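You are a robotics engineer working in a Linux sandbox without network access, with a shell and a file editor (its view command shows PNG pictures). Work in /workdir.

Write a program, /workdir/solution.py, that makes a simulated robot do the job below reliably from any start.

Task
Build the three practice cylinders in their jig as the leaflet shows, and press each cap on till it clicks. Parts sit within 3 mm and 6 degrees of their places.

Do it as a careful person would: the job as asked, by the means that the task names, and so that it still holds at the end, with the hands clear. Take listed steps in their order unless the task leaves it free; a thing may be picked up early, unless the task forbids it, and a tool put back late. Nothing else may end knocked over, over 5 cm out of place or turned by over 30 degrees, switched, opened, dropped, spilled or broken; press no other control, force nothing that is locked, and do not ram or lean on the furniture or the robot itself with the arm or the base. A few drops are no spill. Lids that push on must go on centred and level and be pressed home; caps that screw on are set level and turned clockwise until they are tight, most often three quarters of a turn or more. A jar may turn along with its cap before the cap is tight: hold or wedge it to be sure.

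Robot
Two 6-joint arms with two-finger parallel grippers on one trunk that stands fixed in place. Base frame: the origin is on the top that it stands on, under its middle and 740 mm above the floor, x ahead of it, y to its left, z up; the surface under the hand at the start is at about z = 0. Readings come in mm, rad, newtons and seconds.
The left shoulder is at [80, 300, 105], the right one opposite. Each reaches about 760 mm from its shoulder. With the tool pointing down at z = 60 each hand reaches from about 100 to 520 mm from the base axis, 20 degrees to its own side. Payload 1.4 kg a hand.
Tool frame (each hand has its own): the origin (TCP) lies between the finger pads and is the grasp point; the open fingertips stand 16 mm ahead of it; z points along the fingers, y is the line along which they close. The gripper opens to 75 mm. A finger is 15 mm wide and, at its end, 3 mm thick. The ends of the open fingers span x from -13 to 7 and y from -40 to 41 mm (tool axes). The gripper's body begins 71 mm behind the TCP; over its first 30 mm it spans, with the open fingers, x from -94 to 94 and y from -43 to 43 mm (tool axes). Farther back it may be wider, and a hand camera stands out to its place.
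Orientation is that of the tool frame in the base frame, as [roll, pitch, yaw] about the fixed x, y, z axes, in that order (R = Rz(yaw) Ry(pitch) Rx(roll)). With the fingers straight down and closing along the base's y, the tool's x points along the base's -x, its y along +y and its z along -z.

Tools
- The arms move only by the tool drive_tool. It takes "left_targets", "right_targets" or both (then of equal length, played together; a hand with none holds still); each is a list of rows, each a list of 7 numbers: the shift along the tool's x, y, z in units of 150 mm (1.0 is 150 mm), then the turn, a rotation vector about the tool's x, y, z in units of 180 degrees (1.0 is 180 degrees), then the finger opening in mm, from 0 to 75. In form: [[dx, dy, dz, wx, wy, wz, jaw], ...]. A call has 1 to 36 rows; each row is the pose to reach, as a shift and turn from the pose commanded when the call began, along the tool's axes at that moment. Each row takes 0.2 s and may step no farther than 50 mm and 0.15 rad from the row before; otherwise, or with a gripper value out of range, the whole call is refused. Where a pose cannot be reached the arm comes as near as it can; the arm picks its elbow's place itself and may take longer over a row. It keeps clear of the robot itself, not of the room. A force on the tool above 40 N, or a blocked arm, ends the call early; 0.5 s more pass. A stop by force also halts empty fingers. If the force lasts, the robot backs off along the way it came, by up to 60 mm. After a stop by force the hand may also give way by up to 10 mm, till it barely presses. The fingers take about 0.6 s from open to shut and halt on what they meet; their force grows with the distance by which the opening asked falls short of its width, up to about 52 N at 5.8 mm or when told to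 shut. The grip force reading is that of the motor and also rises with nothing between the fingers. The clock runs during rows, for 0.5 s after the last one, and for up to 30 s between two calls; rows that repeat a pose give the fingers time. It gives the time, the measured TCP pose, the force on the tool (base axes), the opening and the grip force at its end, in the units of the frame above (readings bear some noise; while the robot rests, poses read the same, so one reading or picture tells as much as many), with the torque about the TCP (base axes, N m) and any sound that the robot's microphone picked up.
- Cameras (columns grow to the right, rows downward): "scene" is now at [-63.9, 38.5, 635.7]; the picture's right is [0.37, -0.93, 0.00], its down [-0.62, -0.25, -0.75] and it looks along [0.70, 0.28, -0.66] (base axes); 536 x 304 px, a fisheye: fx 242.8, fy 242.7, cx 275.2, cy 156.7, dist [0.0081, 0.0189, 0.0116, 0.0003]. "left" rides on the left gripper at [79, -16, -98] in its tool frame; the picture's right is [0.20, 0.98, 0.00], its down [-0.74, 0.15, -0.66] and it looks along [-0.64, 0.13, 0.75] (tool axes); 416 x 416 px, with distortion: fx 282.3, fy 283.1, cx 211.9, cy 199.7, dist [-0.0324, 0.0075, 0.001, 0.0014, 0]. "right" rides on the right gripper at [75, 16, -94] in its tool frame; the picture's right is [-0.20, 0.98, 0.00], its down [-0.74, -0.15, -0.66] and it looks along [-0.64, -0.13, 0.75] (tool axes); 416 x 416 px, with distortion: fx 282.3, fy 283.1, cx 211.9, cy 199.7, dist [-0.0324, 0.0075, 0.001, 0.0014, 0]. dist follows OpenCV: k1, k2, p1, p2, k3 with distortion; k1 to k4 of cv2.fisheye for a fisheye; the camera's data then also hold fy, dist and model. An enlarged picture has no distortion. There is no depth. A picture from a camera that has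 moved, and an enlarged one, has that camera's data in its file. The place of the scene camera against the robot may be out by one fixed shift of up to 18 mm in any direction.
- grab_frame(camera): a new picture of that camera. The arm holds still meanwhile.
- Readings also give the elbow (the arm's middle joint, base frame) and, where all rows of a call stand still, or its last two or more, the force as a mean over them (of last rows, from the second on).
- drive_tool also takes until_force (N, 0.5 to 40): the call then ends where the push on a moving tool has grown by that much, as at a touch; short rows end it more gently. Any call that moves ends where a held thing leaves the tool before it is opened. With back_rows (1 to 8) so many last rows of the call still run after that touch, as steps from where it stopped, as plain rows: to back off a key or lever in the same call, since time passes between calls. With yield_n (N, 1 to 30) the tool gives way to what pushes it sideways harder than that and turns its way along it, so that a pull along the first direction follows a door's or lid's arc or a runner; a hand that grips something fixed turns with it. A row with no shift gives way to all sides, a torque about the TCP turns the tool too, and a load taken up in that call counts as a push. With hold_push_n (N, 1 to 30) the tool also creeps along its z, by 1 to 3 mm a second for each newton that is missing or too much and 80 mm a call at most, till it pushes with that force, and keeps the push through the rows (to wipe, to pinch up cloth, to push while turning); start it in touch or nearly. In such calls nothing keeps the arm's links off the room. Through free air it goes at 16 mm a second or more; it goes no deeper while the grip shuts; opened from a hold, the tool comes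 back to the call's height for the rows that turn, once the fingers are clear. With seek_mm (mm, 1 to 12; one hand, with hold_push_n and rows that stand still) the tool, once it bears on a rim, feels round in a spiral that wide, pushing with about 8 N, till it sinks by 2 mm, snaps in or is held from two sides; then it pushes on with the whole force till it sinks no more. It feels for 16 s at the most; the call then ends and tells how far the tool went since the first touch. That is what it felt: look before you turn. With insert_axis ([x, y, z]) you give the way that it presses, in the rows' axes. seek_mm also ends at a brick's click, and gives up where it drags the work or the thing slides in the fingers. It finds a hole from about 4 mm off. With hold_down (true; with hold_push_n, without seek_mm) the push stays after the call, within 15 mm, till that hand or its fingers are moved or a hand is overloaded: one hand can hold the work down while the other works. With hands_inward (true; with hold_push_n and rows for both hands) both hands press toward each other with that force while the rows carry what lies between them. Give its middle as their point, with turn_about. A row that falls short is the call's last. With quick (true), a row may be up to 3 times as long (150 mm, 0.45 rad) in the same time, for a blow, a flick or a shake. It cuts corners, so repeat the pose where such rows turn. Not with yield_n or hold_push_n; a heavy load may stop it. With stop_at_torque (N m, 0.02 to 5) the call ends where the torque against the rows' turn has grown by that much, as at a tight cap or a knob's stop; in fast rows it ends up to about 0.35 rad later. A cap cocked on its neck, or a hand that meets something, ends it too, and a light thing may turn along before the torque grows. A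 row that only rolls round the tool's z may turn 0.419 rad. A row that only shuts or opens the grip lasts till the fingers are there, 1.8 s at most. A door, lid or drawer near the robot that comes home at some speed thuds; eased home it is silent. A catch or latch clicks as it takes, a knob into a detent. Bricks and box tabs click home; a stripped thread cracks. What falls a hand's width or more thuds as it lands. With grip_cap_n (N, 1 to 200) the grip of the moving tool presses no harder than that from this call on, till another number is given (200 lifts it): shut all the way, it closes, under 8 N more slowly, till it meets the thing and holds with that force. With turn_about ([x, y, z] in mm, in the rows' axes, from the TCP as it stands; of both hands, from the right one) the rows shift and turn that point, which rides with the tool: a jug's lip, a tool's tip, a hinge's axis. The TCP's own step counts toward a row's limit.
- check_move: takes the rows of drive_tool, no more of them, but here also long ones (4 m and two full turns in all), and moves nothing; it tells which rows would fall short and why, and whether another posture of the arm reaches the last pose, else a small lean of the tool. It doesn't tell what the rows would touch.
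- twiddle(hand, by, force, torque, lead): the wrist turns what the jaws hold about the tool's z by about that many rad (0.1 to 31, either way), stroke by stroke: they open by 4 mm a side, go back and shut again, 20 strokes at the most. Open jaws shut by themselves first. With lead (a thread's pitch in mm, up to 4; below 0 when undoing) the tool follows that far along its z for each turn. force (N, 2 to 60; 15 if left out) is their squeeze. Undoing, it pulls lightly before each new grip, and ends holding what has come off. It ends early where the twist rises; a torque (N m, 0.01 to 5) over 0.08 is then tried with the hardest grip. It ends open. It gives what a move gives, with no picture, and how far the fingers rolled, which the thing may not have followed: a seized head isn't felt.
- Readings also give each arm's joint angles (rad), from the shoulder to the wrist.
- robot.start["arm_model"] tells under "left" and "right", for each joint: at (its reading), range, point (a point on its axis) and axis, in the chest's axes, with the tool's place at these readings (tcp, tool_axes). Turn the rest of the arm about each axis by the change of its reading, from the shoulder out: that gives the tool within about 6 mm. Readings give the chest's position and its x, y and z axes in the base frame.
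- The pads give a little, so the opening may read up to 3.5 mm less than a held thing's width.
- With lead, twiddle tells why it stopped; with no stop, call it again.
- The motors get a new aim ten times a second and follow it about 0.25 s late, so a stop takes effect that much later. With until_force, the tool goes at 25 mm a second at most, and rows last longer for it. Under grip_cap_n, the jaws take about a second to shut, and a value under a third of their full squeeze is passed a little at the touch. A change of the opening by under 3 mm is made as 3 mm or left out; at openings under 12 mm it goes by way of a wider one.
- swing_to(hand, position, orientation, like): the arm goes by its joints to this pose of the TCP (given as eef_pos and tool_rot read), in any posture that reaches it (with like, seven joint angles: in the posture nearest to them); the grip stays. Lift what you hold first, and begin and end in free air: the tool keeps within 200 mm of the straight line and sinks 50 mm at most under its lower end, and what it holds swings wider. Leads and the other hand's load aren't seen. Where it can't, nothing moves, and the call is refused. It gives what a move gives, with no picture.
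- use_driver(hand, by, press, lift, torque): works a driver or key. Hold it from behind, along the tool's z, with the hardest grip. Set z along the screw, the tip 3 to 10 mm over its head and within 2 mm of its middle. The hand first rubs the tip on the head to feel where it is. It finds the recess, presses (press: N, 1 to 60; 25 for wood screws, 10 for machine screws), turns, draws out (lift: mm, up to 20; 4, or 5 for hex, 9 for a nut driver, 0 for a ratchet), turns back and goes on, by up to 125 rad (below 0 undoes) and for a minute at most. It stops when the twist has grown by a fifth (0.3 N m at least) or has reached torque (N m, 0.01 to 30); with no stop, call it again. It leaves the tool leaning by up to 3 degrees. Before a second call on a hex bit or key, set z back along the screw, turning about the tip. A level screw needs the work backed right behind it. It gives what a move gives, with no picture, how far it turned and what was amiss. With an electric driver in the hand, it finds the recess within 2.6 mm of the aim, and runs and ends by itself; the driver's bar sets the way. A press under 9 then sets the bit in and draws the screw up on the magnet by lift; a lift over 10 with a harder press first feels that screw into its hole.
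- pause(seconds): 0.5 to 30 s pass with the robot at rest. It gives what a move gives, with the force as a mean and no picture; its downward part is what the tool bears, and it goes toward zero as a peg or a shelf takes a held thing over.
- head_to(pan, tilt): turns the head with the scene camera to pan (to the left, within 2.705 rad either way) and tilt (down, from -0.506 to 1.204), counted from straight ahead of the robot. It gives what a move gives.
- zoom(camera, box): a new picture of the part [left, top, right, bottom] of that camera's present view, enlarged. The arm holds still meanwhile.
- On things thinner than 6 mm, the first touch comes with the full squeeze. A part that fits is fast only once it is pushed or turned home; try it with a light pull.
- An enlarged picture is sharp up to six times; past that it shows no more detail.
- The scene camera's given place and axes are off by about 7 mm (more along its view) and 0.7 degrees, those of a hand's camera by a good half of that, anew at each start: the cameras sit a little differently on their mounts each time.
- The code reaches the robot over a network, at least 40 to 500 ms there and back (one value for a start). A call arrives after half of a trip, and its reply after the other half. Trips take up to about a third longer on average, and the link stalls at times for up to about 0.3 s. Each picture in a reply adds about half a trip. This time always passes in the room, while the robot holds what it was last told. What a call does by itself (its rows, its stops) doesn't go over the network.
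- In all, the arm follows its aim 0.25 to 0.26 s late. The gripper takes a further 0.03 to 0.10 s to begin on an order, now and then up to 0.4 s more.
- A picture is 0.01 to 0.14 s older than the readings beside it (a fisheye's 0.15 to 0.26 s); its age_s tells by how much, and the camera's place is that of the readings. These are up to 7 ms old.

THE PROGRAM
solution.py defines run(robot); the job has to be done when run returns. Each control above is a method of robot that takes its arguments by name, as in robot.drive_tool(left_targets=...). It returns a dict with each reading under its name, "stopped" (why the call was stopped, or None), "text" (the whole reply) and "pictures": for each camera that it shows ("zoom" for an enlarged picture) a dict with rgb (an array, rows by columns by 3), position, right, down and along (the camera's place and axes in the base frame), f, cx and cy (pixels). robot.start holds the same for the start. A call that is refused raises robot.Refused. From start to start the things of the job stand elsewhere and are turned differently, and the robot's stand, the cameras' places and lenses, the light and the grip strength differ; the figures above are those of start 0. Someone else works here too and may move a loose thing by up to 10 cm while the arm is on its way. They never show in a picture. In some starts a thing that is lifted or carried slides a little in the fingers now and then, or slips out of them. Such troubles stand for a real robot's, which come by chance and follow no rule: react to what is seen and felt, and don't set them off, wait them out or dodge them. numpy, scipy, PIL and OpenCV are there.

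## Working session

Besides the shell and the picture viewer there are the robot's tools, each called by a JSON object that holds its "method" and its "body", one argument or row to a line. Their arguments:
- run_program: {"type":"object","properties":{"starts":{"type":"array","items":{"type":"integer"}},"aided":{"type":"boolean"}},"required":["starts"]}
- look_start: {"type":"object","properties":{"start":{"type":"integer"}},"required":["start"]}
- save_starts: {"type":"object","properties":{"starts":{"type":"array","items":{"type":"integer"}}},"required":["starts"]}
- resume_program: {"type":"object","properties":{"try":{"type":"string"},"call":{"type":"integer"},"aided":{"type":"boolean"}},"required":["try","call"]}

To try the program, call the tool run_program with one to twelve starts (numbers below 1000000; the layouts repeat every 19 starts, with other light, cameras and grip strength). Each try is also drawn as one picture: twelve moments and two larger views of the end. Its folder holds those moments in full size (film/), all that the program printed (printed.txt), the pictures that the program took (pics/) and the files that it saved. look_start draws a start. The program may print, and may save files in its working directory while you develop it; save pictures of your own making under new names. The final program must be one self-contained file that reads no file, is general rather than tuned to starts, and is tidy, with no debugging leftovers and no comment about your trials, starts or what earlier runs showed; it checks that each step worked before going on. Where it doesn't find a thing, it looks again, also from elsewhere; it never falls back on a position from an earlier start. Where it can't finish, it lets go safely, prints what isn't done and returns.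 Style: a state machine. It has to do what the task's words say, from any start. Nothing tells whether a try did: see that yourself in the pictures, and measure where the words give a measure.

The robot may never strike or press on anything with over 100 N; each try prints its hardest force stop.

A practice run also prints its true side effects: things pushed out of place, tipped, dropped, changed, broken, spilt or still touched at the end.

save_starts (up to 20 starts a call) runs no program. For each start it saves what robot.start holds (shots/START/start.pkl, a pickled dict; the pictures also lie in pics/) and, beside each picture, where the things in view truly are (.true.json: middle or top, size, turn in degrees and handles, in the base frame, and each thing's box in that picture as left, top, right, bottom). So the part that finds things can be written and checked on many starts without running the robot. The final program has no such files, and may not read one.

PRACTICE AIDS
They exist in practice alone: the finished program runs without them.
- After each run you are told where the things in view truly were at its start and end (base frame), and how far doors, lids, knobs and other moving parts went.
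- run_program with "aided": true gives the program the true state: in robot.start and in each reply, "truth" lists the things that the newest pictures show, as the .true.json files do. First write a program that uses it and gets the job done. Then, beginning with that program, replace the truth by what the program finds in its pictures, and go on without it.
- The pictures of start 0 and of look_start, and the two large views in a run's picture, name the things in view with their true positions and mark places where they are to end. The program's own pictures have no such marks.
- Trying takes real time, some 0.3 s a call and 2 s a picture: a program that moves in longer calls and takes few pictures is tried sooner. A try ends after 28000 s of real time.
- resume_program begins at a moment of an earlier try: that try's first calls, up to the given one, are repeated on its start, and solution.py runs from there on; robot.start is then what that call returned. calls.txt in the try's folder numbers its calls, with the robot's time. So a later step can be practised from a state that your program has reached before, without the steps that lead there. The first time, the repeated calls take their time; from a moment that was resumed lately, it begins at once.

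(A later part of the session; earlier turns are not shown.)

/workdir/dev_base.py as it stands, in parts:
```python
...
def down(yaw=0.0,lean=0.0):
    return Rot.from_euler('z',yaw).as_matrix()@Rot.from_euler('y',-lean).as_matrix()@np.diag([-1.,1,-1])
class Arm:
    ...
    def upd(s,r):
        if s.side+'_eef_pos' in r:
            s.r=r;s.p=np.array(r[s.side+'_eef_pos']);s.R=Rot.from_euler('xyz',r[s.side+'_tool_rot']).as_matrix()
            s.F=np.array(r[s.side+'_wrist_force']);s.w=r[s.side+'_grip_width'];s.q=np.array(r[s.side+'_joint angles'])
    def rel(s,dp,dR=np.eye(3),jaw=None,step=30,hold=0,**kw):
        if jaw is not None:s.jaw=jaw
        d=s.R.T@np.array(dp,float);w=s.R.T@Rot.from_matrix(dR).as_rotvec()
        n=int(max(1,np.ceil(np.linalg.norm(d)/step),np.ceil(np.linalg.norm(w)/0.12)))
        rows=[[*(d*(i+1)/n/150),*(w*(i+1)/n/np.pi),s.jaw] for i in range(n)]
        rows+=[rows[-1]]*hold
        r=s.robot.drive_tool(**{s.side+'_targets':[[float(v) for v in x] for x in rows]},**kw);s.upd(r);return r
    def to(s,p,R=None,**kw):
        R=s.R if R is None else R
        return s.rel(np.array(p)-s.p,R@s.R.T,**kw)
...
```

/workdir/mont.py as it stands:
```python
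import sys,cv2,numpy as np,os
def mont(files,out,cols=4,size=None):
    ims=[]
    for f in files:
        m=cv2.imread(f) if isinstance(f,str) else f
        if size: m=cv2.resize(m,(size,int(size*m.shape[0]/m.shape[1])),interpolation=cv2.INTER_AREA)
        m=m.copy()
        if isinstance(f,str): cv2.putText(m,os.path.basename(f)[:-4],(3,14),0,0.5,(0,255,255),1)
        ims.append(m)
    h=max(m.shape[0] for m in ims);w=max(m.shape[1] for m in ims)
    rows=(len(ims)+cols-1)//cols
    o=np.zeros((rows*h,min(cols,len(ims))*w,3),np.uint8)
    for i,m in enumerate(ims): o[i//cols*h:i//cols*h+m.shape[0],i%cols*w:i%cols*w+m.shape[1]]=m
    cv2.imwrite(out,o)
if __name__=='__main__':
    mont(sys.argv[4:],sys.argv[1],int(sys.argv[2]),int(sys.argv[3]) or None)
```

{"method": "run_program", "body": {
  "starts": [1],
  "aided": true
}}

```text
start 1: the program ran to its end; ended at 84 s after 92 calls; force stops 0; side effects: none; picture: runs/005_start1/film.png
truly, at the start (base frame, mm): cylinder housing middle [324.0, 235.0, 13.0], turned 109.0 degrees; small piston middle [286.0, 181.0, 19.0], turned 173.0 degrees; cylinder housing middle [404.0, 159.0, 13.0], turned -86.0 degrees; large piston middle [427.0, 96.0, 19.0], turned 112.0 degrees; cylinder housing middle [255.0, 108.0, 13.0], turned 20.0 degrees; large piston middle [151.0, 245.0, 19.0], turned -79.0 degrees; piston spring middle [316.0, -321.0, 6.0], turned 153.0 degrees; cylinder cap middle [265.0, -201.0, 7.0], turned 88.0 degrees; cylinder cap middle [262.0, -59.0, 7.0], turned -50.0 degrees; cylinder cap middle [433.0, -202.0, 7.0], turned -129.0 degrees; blanking block middle [370.0, -436.0, 14.0], turned -90.0 degrees; seal plate middle [280.0, -434.0, 12.0], turned -90.0 degrees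; solenoid valve middle [370.0, -494.0, 26.0], turned -90.0 degrees; valve coil middle [450.0, -500.0, 14.0], turned -90.0 degrees; valve coil middle [450.0, -560.0, 14.0], turned -90.0 degrees; seal plate middle [280.0, -546.0, 12.0], turned -90.0 degrees
truly, at the end (base frame, mm): cylinder housing middle [324.0, 235.0, 13.0], turned 109.0 degrees; small piston middle [286.0, 181.0, 19.0], turned 173.0 degrees; piston spring middle [381.0, -11.0, 6.0], turned -50.0 degrees; cylinder housing middle [404.0, 159.0, 13.0], turned -86.0 degrees; large piston middle [427.0, 96.0, 19.0], turned 112.0 degrees; cylinder housing middle [255.0, 108.0, 13.0], turned 20.0 degrees; large piston middle [151.0, 245.0, 19.0], turned -79.0 degrees; piston spring middle [316.0, -321.0, 6.0], turned 153.0 degrees; cylinder cap middle [265.0, -201.0, 7.0], turned 88.0 degrees; cylinder cap middle [262.0, -59.0, 7.0], turned -50.0 degrees; cylinder cap middle [433.0, -202.0, 7.0], turned -129.0 degrees; blanking block middle [370.0, -436.0, 14.0], turned -90.0 degrees; seal plate middle [280.0, -434.0, 12.0], turned -90.0 degrees; solenoid valve middle [370.0, -494.0, 26.0], turned -90.0 degrees; valve coil middle [450.0, -500.0, 14.0], turned -90.0 degrees; valve coil middle [450.0, -560.0, 14.0], turned -90.0 degrees
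 0.31])) None
no cap_low
(array([ 1.3, -1.6, -1. ]), array([-0.73, -0.8 , -0.67])) None
no cap
(array([-0.3, -0.2, -0.5]), array([0.21, 0.23, 0.21])) None
no cap_top
(array([-2.8, -0.6,  0.2]), array([ 0.09,  0.57, -0.02])) None
no spring_low
(array([2.8, 0.5, 2. ]), array([ 0.32, -0.46,  0.32])) None
no spring
(array([-0.1, -0.2, -0.4]), array([ 0.09, -0.29,  0.03])) None
(array([-0.2, -0.1,  0. ]), array([-0.08,  0.34, -0.24])) None
no lp_low
no red_low
(array([0.9, 1.6, 1.8]), array([ 0.21, -0.63,  0.61])) None
no lp
(array([-0.5, -0.1, -2. ]), array([0.21, 0.52, 0.09])) None
no red
(array([-1.3, -0.2, -1.2]), array([ 0.21,  0.17, -0.09])) None
no black
(array([0.8, 1.3, 1.5]), array([-0.09, -0.29, -0.61])) None
no sp
(array([-1.1, -0.7,  1.3]), array([-0.49, -0.4 , -0.32])) None
no silver
(array([ 0.9, -1.2, -0.2]), array([0.3 , 0.92, 0.31])) None
no sp_low
(array([1.7, 0. , 2.2]), array([-0.32, -0.92,  0.38])) None
(array([ 0.3,  0.7, -0.8]), array([ 0.09, -0.23, -0.26])) None
(array([-0.3, 56.8, -1.5]), array([ 0.09, -0.17, -0.38])) None
(array([-1.2, -0.4, -1.9]), array([ 0.03,  0.17, -0.09])) None
(array([-0.2,  0.4, -0.5]), array([0.03, 0.23, 0.09])) None
(array([0.3, 0. , 2. ]), array([-0.32, -0.23,  0.09])) None
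(array([-26.3,   0.8,   1.5]), array([-0.32, -0.17,  0.32])) None
(array([ 1.7, -0.2,  0. ]), array([-0.21, -0.11, -0.02])) None
(array([-0.7,  0. , -1. ]), array([-0.68, -0.24, 27.12])) None
(array([-0.7,  0.8, -1.2]), array([ 0.29,  0.24, -0.71])) None
(array([-0.4,  0.6, -0.2]), array([-0.2,  0.4,  0.6])) None
(array([-24.1,   0.3,  -6.4]), array([-0.19, -6.7 ,  0.19])) None
(array([-2.4,  0.7, -1.1]), array([ 0.38,  0.11, -0.09])) None
(array([ 5.1,  5.5, -2. ]), array([ 1.41, -0.92,  0.1 ])) None
(array([-4. , -5.4,  3.2]), array([-1.69,  1.73, -0.58])) None
(array([0.5, 0. , 0.4]), array([-0.09, -0.17, -0.09])) None
(array([ 0. , -0.2, -1.1]), array([ 0.32, -0.51,  0.38])) None
(array([-1. , -0.4,  1.7]), array([-0.21,  0.11,  0.21])) None
(array([-0.1, -0.5, -2.1]), array([-0.21,  0.11, -0.09])) None
(array([-1.4,  1.1,  0.9]), array([ 0.09, -0.11, -0.38])) None
(array([ 0.8, -1.2, -1.4]), array([-0.21,  0.4 ,  0.61])) None
(array([1.4, 1.5, 1.5]), array([ 0.52, -0.31, -0.82])) None
(array([-0.8, -0.1, -0.9]), array([-0.44,  0.51,  1.  ])) None
(array([-0.9,  0.3,  0.9]), array([ 0.31, -0.  , -0.68])) None
(array([-1.8,  3.1, -1.8]), array([ 0.77, -3.38, -0.18])) None
(array([-2.7, -3.7,  3.3]), array([-0.9 ,  1.09,  0.21])) None
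```

```bash
cd /workdir; python3 -c "
import pickle
log=pickle.load(open('runs/005_start1/log.pkl','rb'))
print(log[0][3]['truth'][:3])
for tag,side,r,p in log:
    if tag=='jig':
        ex=[l for l in r['text'].split('\n') if not l.startswith(('left_','right_','time_s','chest','head pan'))]
        print(side,r[side+'_eef_pos'],r[side+'_joint angles'],ex)
"; python3 mont.py pics/m.png 4 0 $(ls runs/005_start1/pics/*.png | grep -v 000_ | head -13)
```

```text
[{'name': 'cylinder housing', 'centre': [324.0, 235.0, 13.0], 'size': [40.0, 40.0, 26.0], 'yaw': 109.0, 'tilt': 0, 'foot_top_z': [0.0, 26.0]}, {'name': 'small piston', 'centre': [286.0, 181.0, 19.0], 'size': [20.0, 20.0, 38.0], 'yaw': 173.0, 'tilt': 0, 'foot_top_z': [0.0, 38.0]}, {'name': 'cylinder housing', 'centre': [404.0, 159.0, 13.0], 'size': [40.0, 40.0, 26.0], 'yaw': -86.0, 'tilt': 0, 'foot_top_z': [0.0, 26.0]}]
left [331.7, 30.0, 102.2] [0.71, 0.559, 0.0, 1.196, 1.372, 1.578, 0.716] ["left joints allow a turn about the tool's z of: [2.793, -1.222]"]
left [330.3, -29.3, 99.2] [0.812, 0.792, 0.0, 0.824, 1.525, 1.576, 0.805] ["left joints allow a turn about the tool's z of: [0.0, -1.222]"]
left [329.7, -33.2, 98.5] [0.817, 0.806, 0.0, 0.801, 1.532, 1.574, 0.81] ['left hand out of reach, approached as far as the arm can: row 1 (row 1: joint 4 at its end (1 is at the shoulder); short by 16.0 mm and 0.0 rad)', "left joints allow a turn about the tool's z of: [0.0, -1.222]"]
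left [328.8, -30.4, 98.1] [0.812, 0.792, 0.0, 0.827, 1.524, 1.567, 0.81] ["left joints allow a turn about the tool's z of: [0.0, -1.222]"]
left [329.8, -29.6, 59.5] [0.808, 0.768, 0.0, 1.023, 1.353, 1.567, 0.812] ["left joints allow a turn about the tool's z of: [2.967, -1.222]"]
left [330.3, -30.0, 102.0] [0.808, 0.789, 0.0, 0.817, 1.531, 1.569, 0.81] ["left joints allow a turn about the tool's z of: [0.0, -1.222]"]
left [333.7, -29.2, 101.5] [0.803, 0.798, 0.0, 0.803, 1.534, 1.569, 0.808] ['left hand out of reach, approached as far as the arm can: row 1 (row 1: joint 4 at its end (1 is at the shoulder); short by 25.0 mm and 0.017 rad)', "left joints allow a turn about the tool's z of: [0.0, -1.222]"]
left [331.7, -30.2, 100.0] [0.808, 0.796, 0.0, 0.812, 1.529, 1.569, 0.808] ["left joints allow a turn about the tool's z of: [0.0, -1.222]"]
left [329.3, -30.0, 99.0] [0.827, 0.815, 0.0, 0.78, 1.534, 1.569, 0.599] ['left hand out of reach, approached as far as the arm can: row 3 (row 3: joint 4 at its end (1 is at the shoulder); short by 3.0 mm and 0.122 rad)', "left joints allow a turn about the tool's z of: [0.175, -1.396]"]
left [329.3, -29.2, 98.8] [0.782, 0.641, 0.0, 1.082, 1.426, 1.573, 1.47] ["left joints allow a turn about the tool's z of: [0.698, -0.524]"]
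left [299.6, -29.4, 99.8] [0.953, 0.466, 0.0, 1.332, 1.173, 1.808, 0.944] ["left joints allow a turn about the tool's z of: [3.142, -1.047]"]
left [355.9, -29.7, 113.6] [0.799, 0.806, 0.0, 0.726, 1.525, 1.653, 0.799] ['left hand out of reach, approached as far as the arm can: row 3 (row 3: joint 4 at its end (1 is at the shoulder); short by 30.0 mm and 0.105 rad)', "left joints allow a turn about the tool's z of: [0.0, -1.222]"]
right [335.1, 35.5, 98.0] [0.808, 0.798, 0.0, 0.815, 1.501, 1.566, 0.806] ["right joints allow a turn about the tool's z of: [1.222, 0.0]"]
right [326.0, -35.4, 103.2] [0.707, 0.585, 0.0, 1.161, 1.438, 1.573, 0.716] ["right joints allow a turn about the tool's z of: [1.222, -2.793]"]
right [330.5, -90.0, 100.4] [0.59, 0.41, 0.0, 1.426, 1.304, 1.574, 0.592] ["right joints allow a turn about the tool's z of: [1.396, -2.793]"]
right [330.0, -30.2, 98.9] [0.712, 0.557, 0.0, 1.213, 1.361, 1.573, 0.705] ["right joints allow a turn about the tool's z of: [1.222, -2.793]"]
right [329.0, -30.4, 61.7] [0.712, 0.572, 0.0, 1.337, 1.236, 1.573, 0.709] ["right joints allow a turn about the tool's z of: [1.222, -2.793]"]
right [329.9, -30.5, 97.9] [0.709, 0.571, 0.0, 1.197, 1.377, 1.573, 0.71] ["right joints allow a turn about the tool's z of: [1.222, -2.793]"]
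right [358.6, -28.9, 100.9] [0.668, 0.679, 0.0, 1.011, 1.45, 1.571, 0.675] ["right joints allow a turn about the tool's z of: [1.396, -2.793]"]
right [330.8, -31.2, 98.6] [0.707, 0.579, 0.0, 1.182, 1.389, 1.569, 0.696] ["right joints allow a turn about the tool's z of: [1.222, -2.793]"]
right [331.4, -28.5, 101.5] [0.775, 0.621, 0.0, 1.1, 1.41, 1.567, 0.089] ["right joints allow a turn about the tool's z of: [1.92, -2.094]"]
right [329.2, -30.1, 99.1] [0.674, 0.468, 0.0, 1.351, 1.337, 1.573, 1.356] ["right joints allow a turn about the tool's z of: [0.524, -3.491]"]
right [299.1, -29.7, 100.9] [0.86, 0.265, 0.0, 1.602, 1.073, 1.796, 0.852] ["right joints allow a turn about the tool's z of: [1.222, -2.967]"]
right [378.2, -26.9, 118.2] [0.654, 0.721, 0.0, 0.862, 1.503, 1.595, 0.658] ['right hand out of reach, approached as far as the arm can: row 3 (row 3: joint 4 at its end (1 is at the shoulder); short by 8.0 mm and 0.035 rad)', "right joints allow a turn about the tool's z of: [1.396, -0.175]"]
```

View /workdir/pics/m.png

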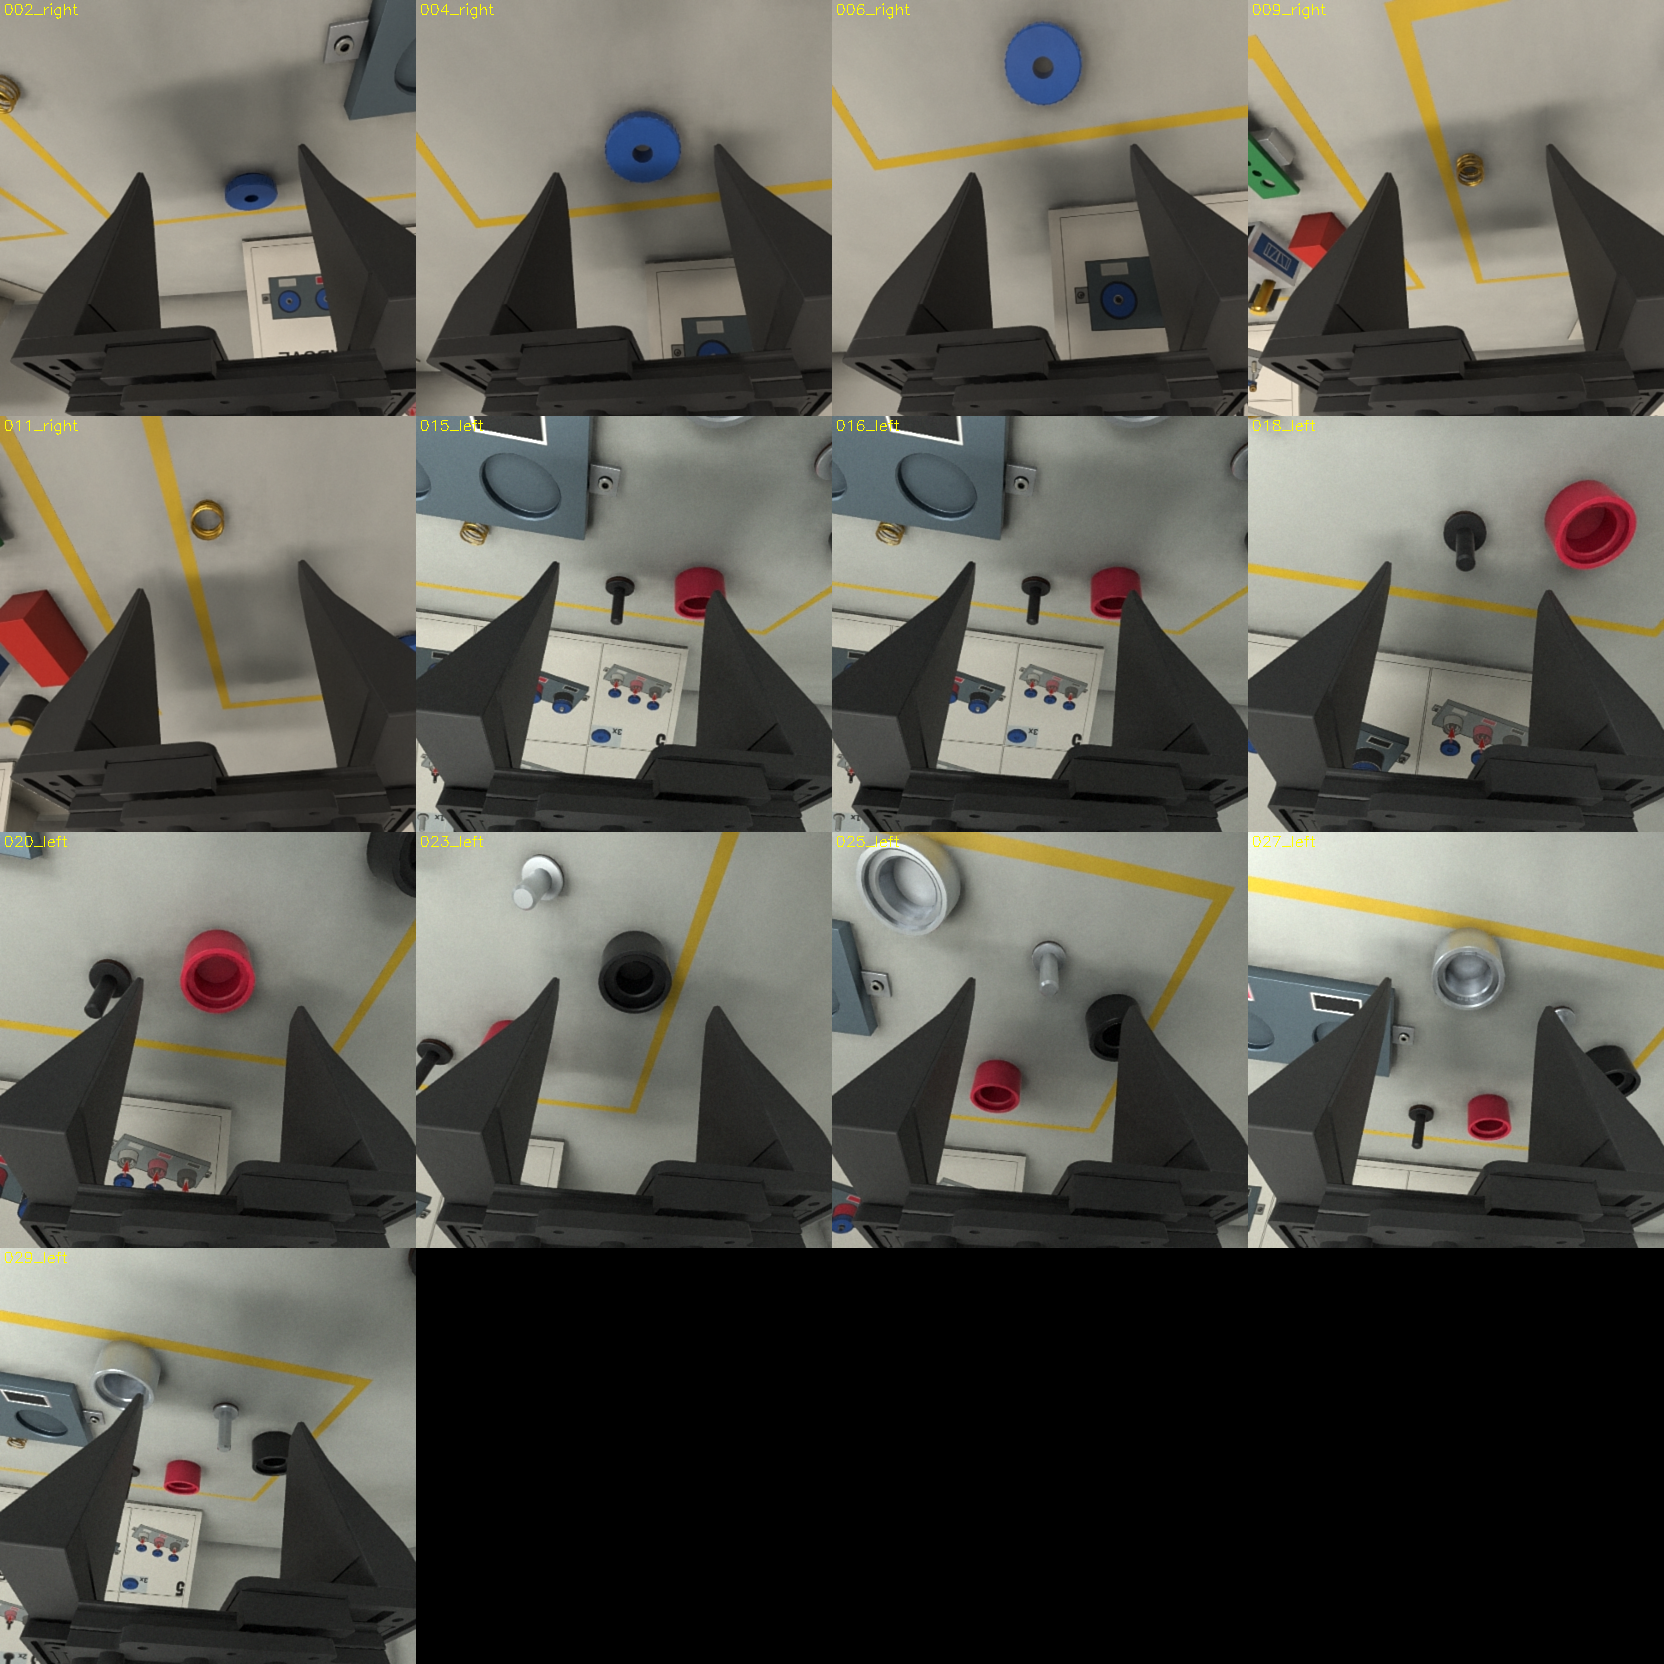

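```bash
cd /workdir; cat > exp.py <<'E'
def run(robot):
    L=Arm(robot,'left');R=Arm(robot,'right')
    log=[]
    def shot(a,box=None,tag=''):
        r=robot.zoom(camera=a.side,box=box) if box else robot.grab_frame(camera=a.side)
        log.append((tag,a.side,a.r,r))
        return r
    def part(a,c,s,tag):
        h=max(35,0.6*s)
        shot(a,[c[0]-h,c[1]-h,c[0]+h,c[1]+h],tag)
    def go(a,p,Rm):
        a.to(p,Rm)
    go(R,[350,-215,60],down(0,0.35));part(R,(251,191),55,'cap_low')
    go(R,[430,-202,45],down(0,0));part(R,(226,146),80,'cap')
    go(R,[470,-202,70],down(0,0));part(R,(211,63),85,'cap_top')
    go(R,[300,-321,40],down(0,0.2));part(R,(221,170),35,'spring_low')
    go(R,[340,-321,35],down(0,0.0));part(R,(207,104),42,'spring')
    go(R,[400,-300,120],down())
    go(L,[330,96,75],down(0,0.4));part(L,(203,184),50,'lp_low');part(L,(284,177),55,'red_low')
    go(L,[430,96,62],down(0,0.0));part(L,(217,125),62,'lp')
    go(L,[404,159,62],down(0,0.0));part(L,(217,139),85,'red')
    go(L,[324,235,62],down(0,0.0));part(L,(219,139),85,'black')
    go(L,[286,181,62],down(0,0.0));part(L,(217,135),55,'sp')
    go(L,[255,108,62],down(0,0.0));part(L,(220,137),85,'silver')
    go(L,[215,165,75],down(0,0.35));part(L,(225,179),50,'sp_low')
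    go(L,[300,150,140],down(0,0.2))
    r=robot.head_to(pan=0.0,tilt=0.8);cam=robot.grab_frame(camera='scene')['pictures']['scene']
    P=np.array([380,30,300.])
    v=P-cam['position'];v/=np.linalg.norm(v)
    z=np.array([0.4,-0.9,0]);z-=v*(z@v);z/=np.linalg.norm(z)
    d=np.array([cam['right'],cam['down'],cam['along']])@v
    c=[cam['cx']+cam['f']*d[0]/d[2],cam['cy']+cam['f']*d[1]/d[2]]
    for x,jaw in ((-v,75),(np.cross(v,z),20),(np.cross(v,z),0),(v,0)):
        Rm=np.array([x,np.cross(z,x),z]).T
        try:
            r=robot.swing_to(hand='left',position=list(P),orientation=list(Rot.from_matrix(Rm).as_euler('xyz')));L.upd(r)
            L.rel([0,0,0],jaw=jaw,hold=3)
            log.append(('finger_side','left',L.r,robot.zoom(camera='scene',box=[c[0]-65,c[1]-45,c[0]+25,c[1]+45])))
        except robot.Refused as e: print(e)
    pickle.dump(log,open('log.pkl','wb'))
E
cat dev_base.py exp.py > solution.py
```

```text
(no output)
```

{"method": "run_program", "body": {
  "starts": [1]
}}

```text
start 1: the program ran to its end; ended at 35 s after 39 calls; force stops 0; side effects: none; picture: runs/006_start1/film.png
truly, at the start (base frame, mm): cylinder housing middle [324.0, 235.0, 13.0], turned 109.0 degrees; small piston middle [286.0, 181.0, 19.0], turned 173.0 degrees; cylinder housing middle [404.0, 159.0, 13.0], turned -86.0 degrees; large piston middle [427.0, 96.0, 19.0], turned 112.0 degrees; cylinder housing middle [255.0, 108.0, 13.0], turned 20.0 degrees; large piston middle [151.0, 245.0, 19.0], turned -79.0 degrees; piston spring middle [316.0, -321.0, 6.0], turned 153.0 degrees; cylinder cap middle [265.0, -201.0, 7.0], turned 88.0 degrees; cylinder cap middle [262.0, -59.0, 7.0], turned -50.0 degrees; cylinder cap middle [433.0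, -202.0, 7.0], turned -129.0 degrees; blanking block middle [370.0, -436.0, 14.0], turned -90.0 degrees; seal plate middle [280.0, -434.0, 12.0], turned -90.0 degrees; solenoid valve middle [370.0, -494.0, 26.0], turned -90.0 degrees; valve coil middle [450.0, -500.0, 14.0], turned -90.0 degrees; valve coil middle [450.0, -560.0, 14.0], turned -90.0 degrees; seal plate middle [280.0, -546.0, 12.0], turned -90.0 degrees
truly, at the end (base frame, mm): cylinder housing middle [324.0, 235.0, 13.0], turned 109.0 degrees; small piston middle [286.0, 181.0, 19.0], turned 173.0 degrees; cylinder housing middle [404.0, 159.0, 13.0], turned -86.0 degrees; large piston middle [427.0, 96.0, 19.0], turned 112.0 degrees; cylinder housing middle [255.0, 108.0, 13.0], turned 20.0 degrees; large piston middle [151.0, 245.0, 19.0], turned -79.0 degrees; cylinder cap middle [265.0, -201.0, 7.0], turned 88.0 degrees; cylinder cap middle [262.0, -59.0, 7.0], turned -50.0 degrees; cylinder cap middle [433.0, -202.0, 7.0], turned -129.0 degrees; blanking block middle [370.0, -436.0, 14.0], turned -90.0 degrees; solenoid valve middle [370.0, -494.0, 26.0], turned -90.0 degrees; valve coil middle [450.0, -500.0, 14.0], turned -90.0 degrees; seal plate middle [280.0, -546.0, 12.0], turned -90.0 degrees; solenoid valve middle [370.0, -610.0, 26.0], turned -90.0 degrees; cylinder leaflet middle [638.0, -9.0, 133.0], turned -91.0 degrees; seal plate middle [280.0, -602.0, 12.0], turned -90.0 degrees
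it found no way there; nothing moved
```

```bash
cd /workdir; python3 mont.py pics/m.png 4 0 $(ls runs/006_start1/pics/*.png | grep zoom | head -16)
```

```text
(no output)
```

View /workdir/pics/m.png

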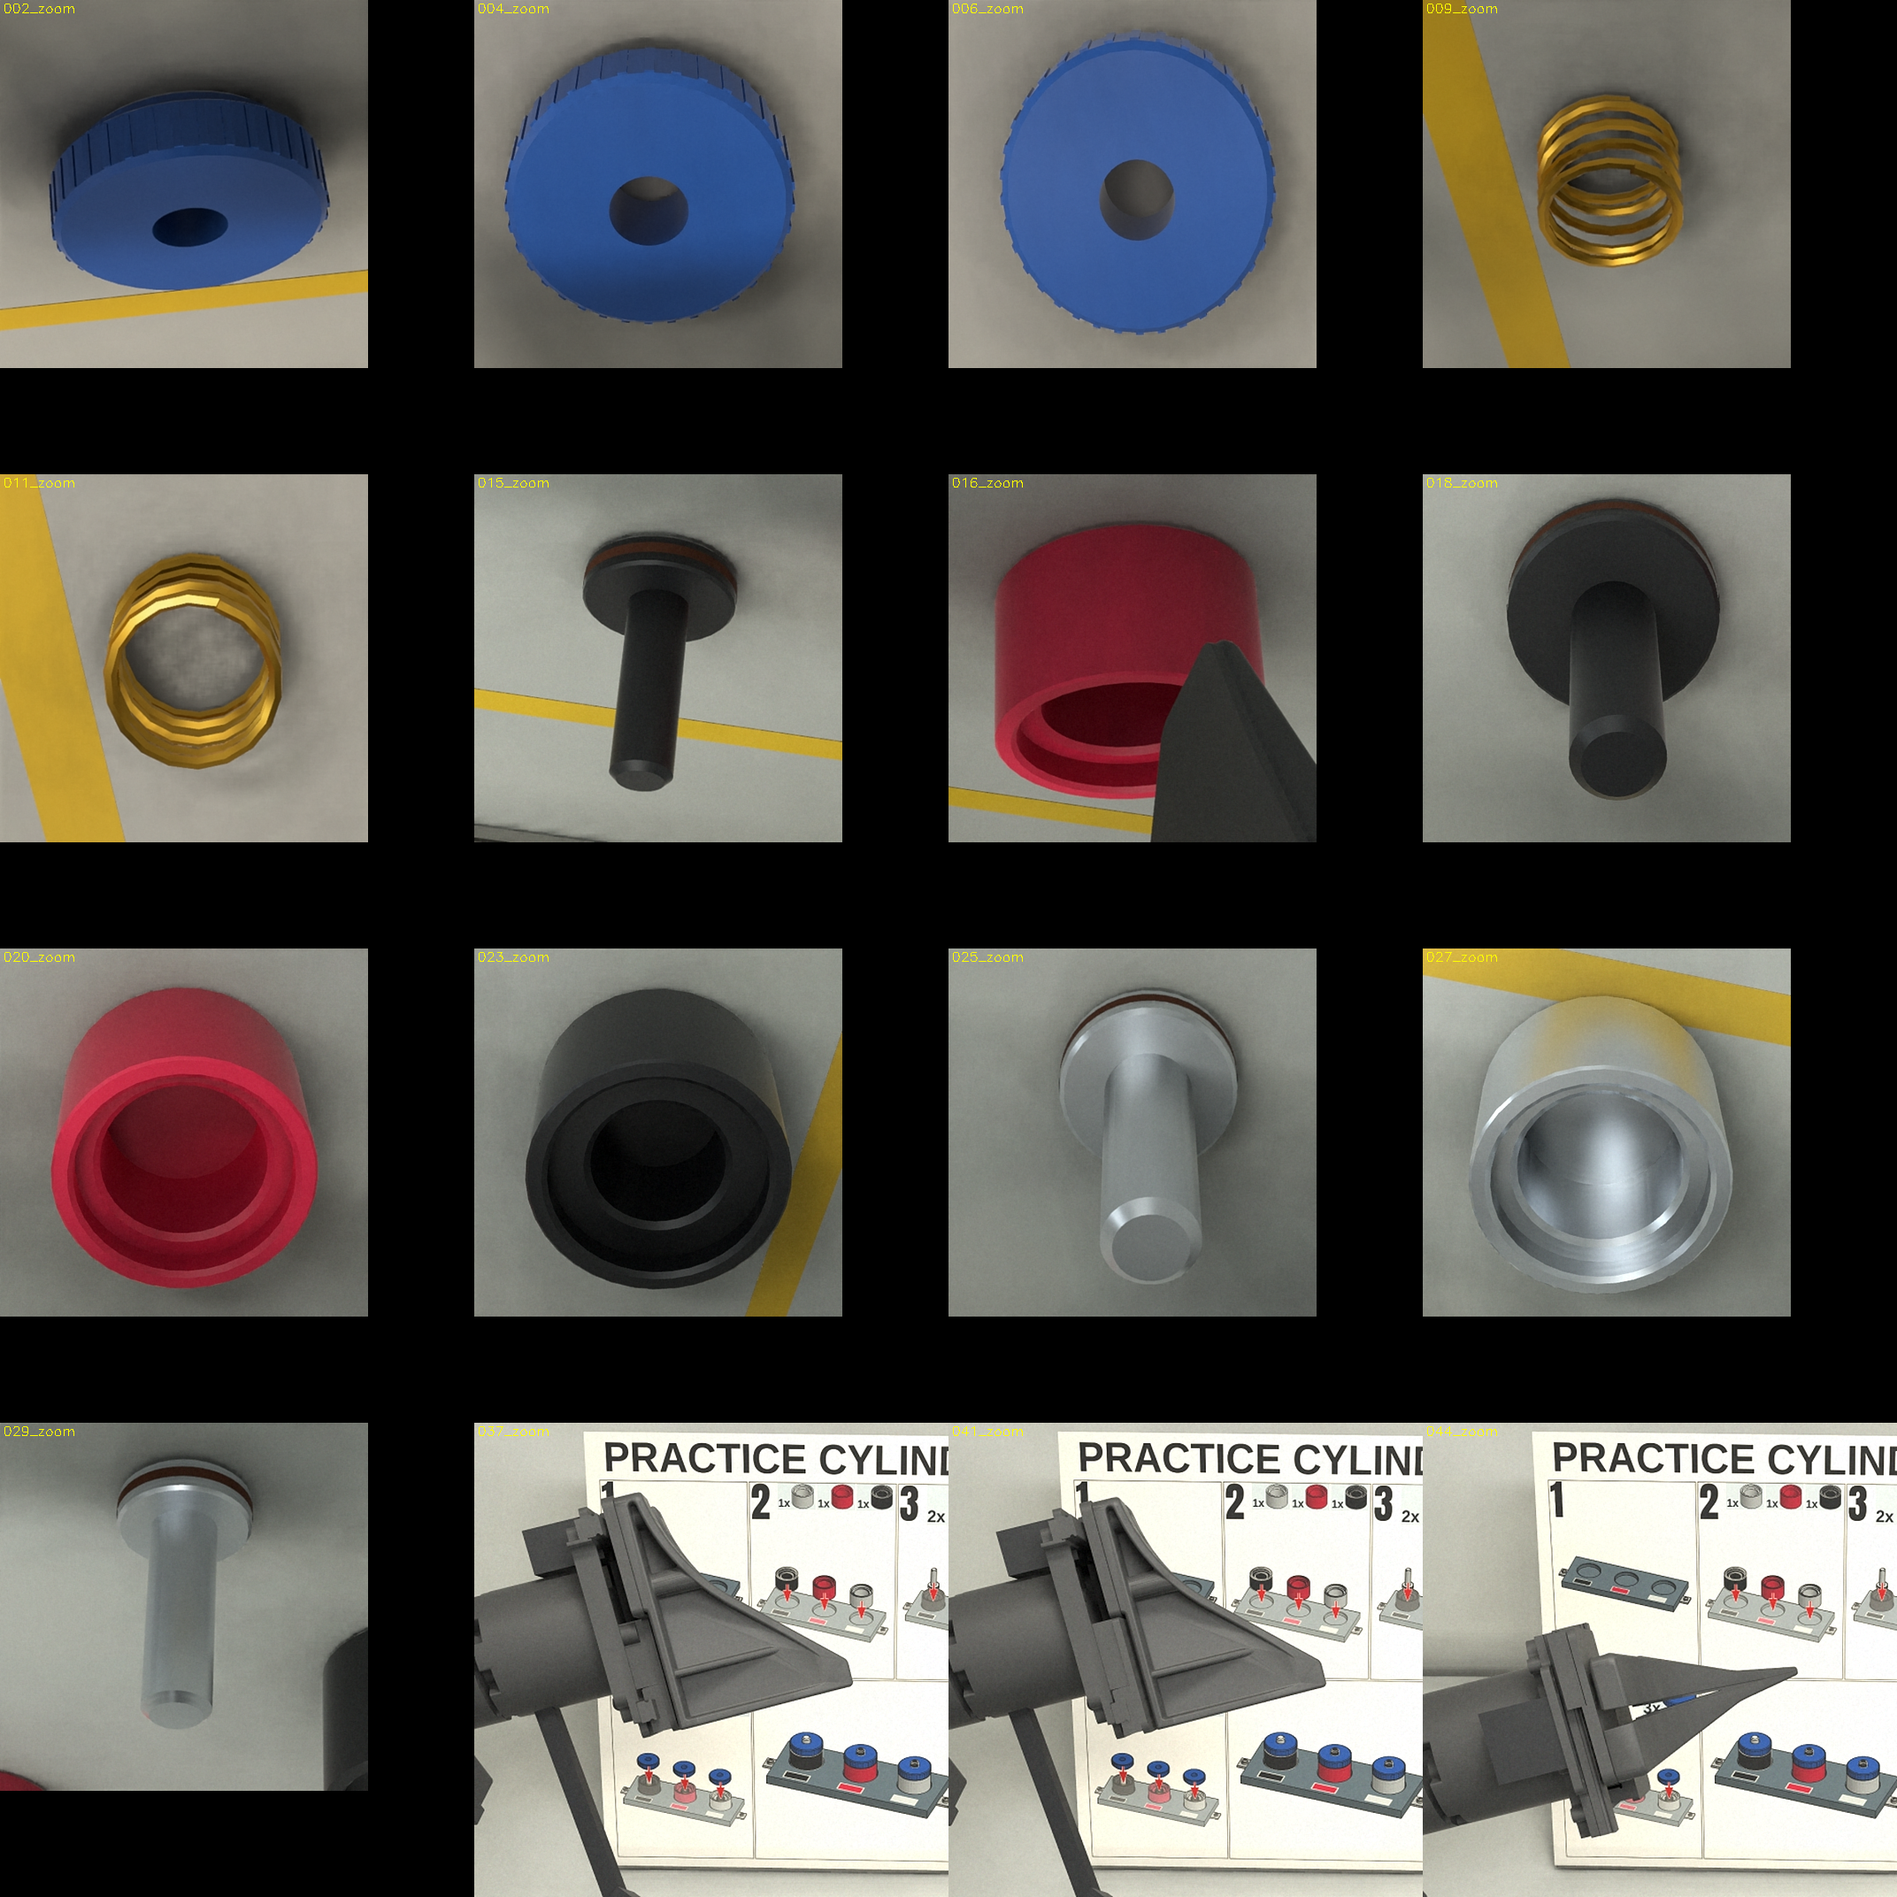

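```bash
cd /workdir
cat > rect.py <<'E'
import pickle,cv2,numpy as np,json
d=json.load(open('runs/003_start1/pics/008_zoom.json'));im=cv2.imread('runs/003_start1/pics/008_zoom.png')
R=np.array([d['right'],d['down'],d['along']]);C=np.array(d['position'])
def back(u,v,z):
    r=R.T@np.array([(u-d['cx'])/d['f'],(v-d['cy'])/d['f'],1]);return C+r*(z-C[2])/r[2]
for n,(u,v) in dict(tl=(126,154),tr=(470,155),bl=(117,272),br=(488,273),p0=(181.5,200.5),p0l=(146,200),p0r=(217,200),p1=(300,200.5),p2=(418,201),l0a=(151,242),l0b=(208,242),l0c=(150,266),l0d=(207,266),s0=(106,217),s1=(493,218)).items(): print(n,back(u,v,12).round(1))
print(back(117,283,0))
E
python3 rect.py; python3 mont.py pics/m.png 4 0 $(ls runs/005_start1/pics/*.png | grep zoom | sed -n '1p;5p;10p;11p;14p;17p;21p;22p;25p;26p;27p;28p')
```

```text
tl [366.8  70.2  12. ]
tr [ 366.1 -139.    12. ]
bl [288.6  69.8  12. ]
br [ 288.  -138.2   12. ]
p0 [334.5  35.3  12. ]
p0l [334.8  56.2  12. ]
p0r [334.8  14.4  12. ]
p1 [334.5 -34.5  12. ]
p2 [ 334.1 -103.9   12. ]
l0a [307.3  51.7  12. ]
l0b [307.3  19.1  12. ]
l0c [292.3  51.5  12. ]
l0d [292.3  19.4  12. ]
s0 [323.5  78.8  12. ]
s1 [ 322.8 -146.3   12. ]
[288.49959676  70.59469503   0.        ]
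```

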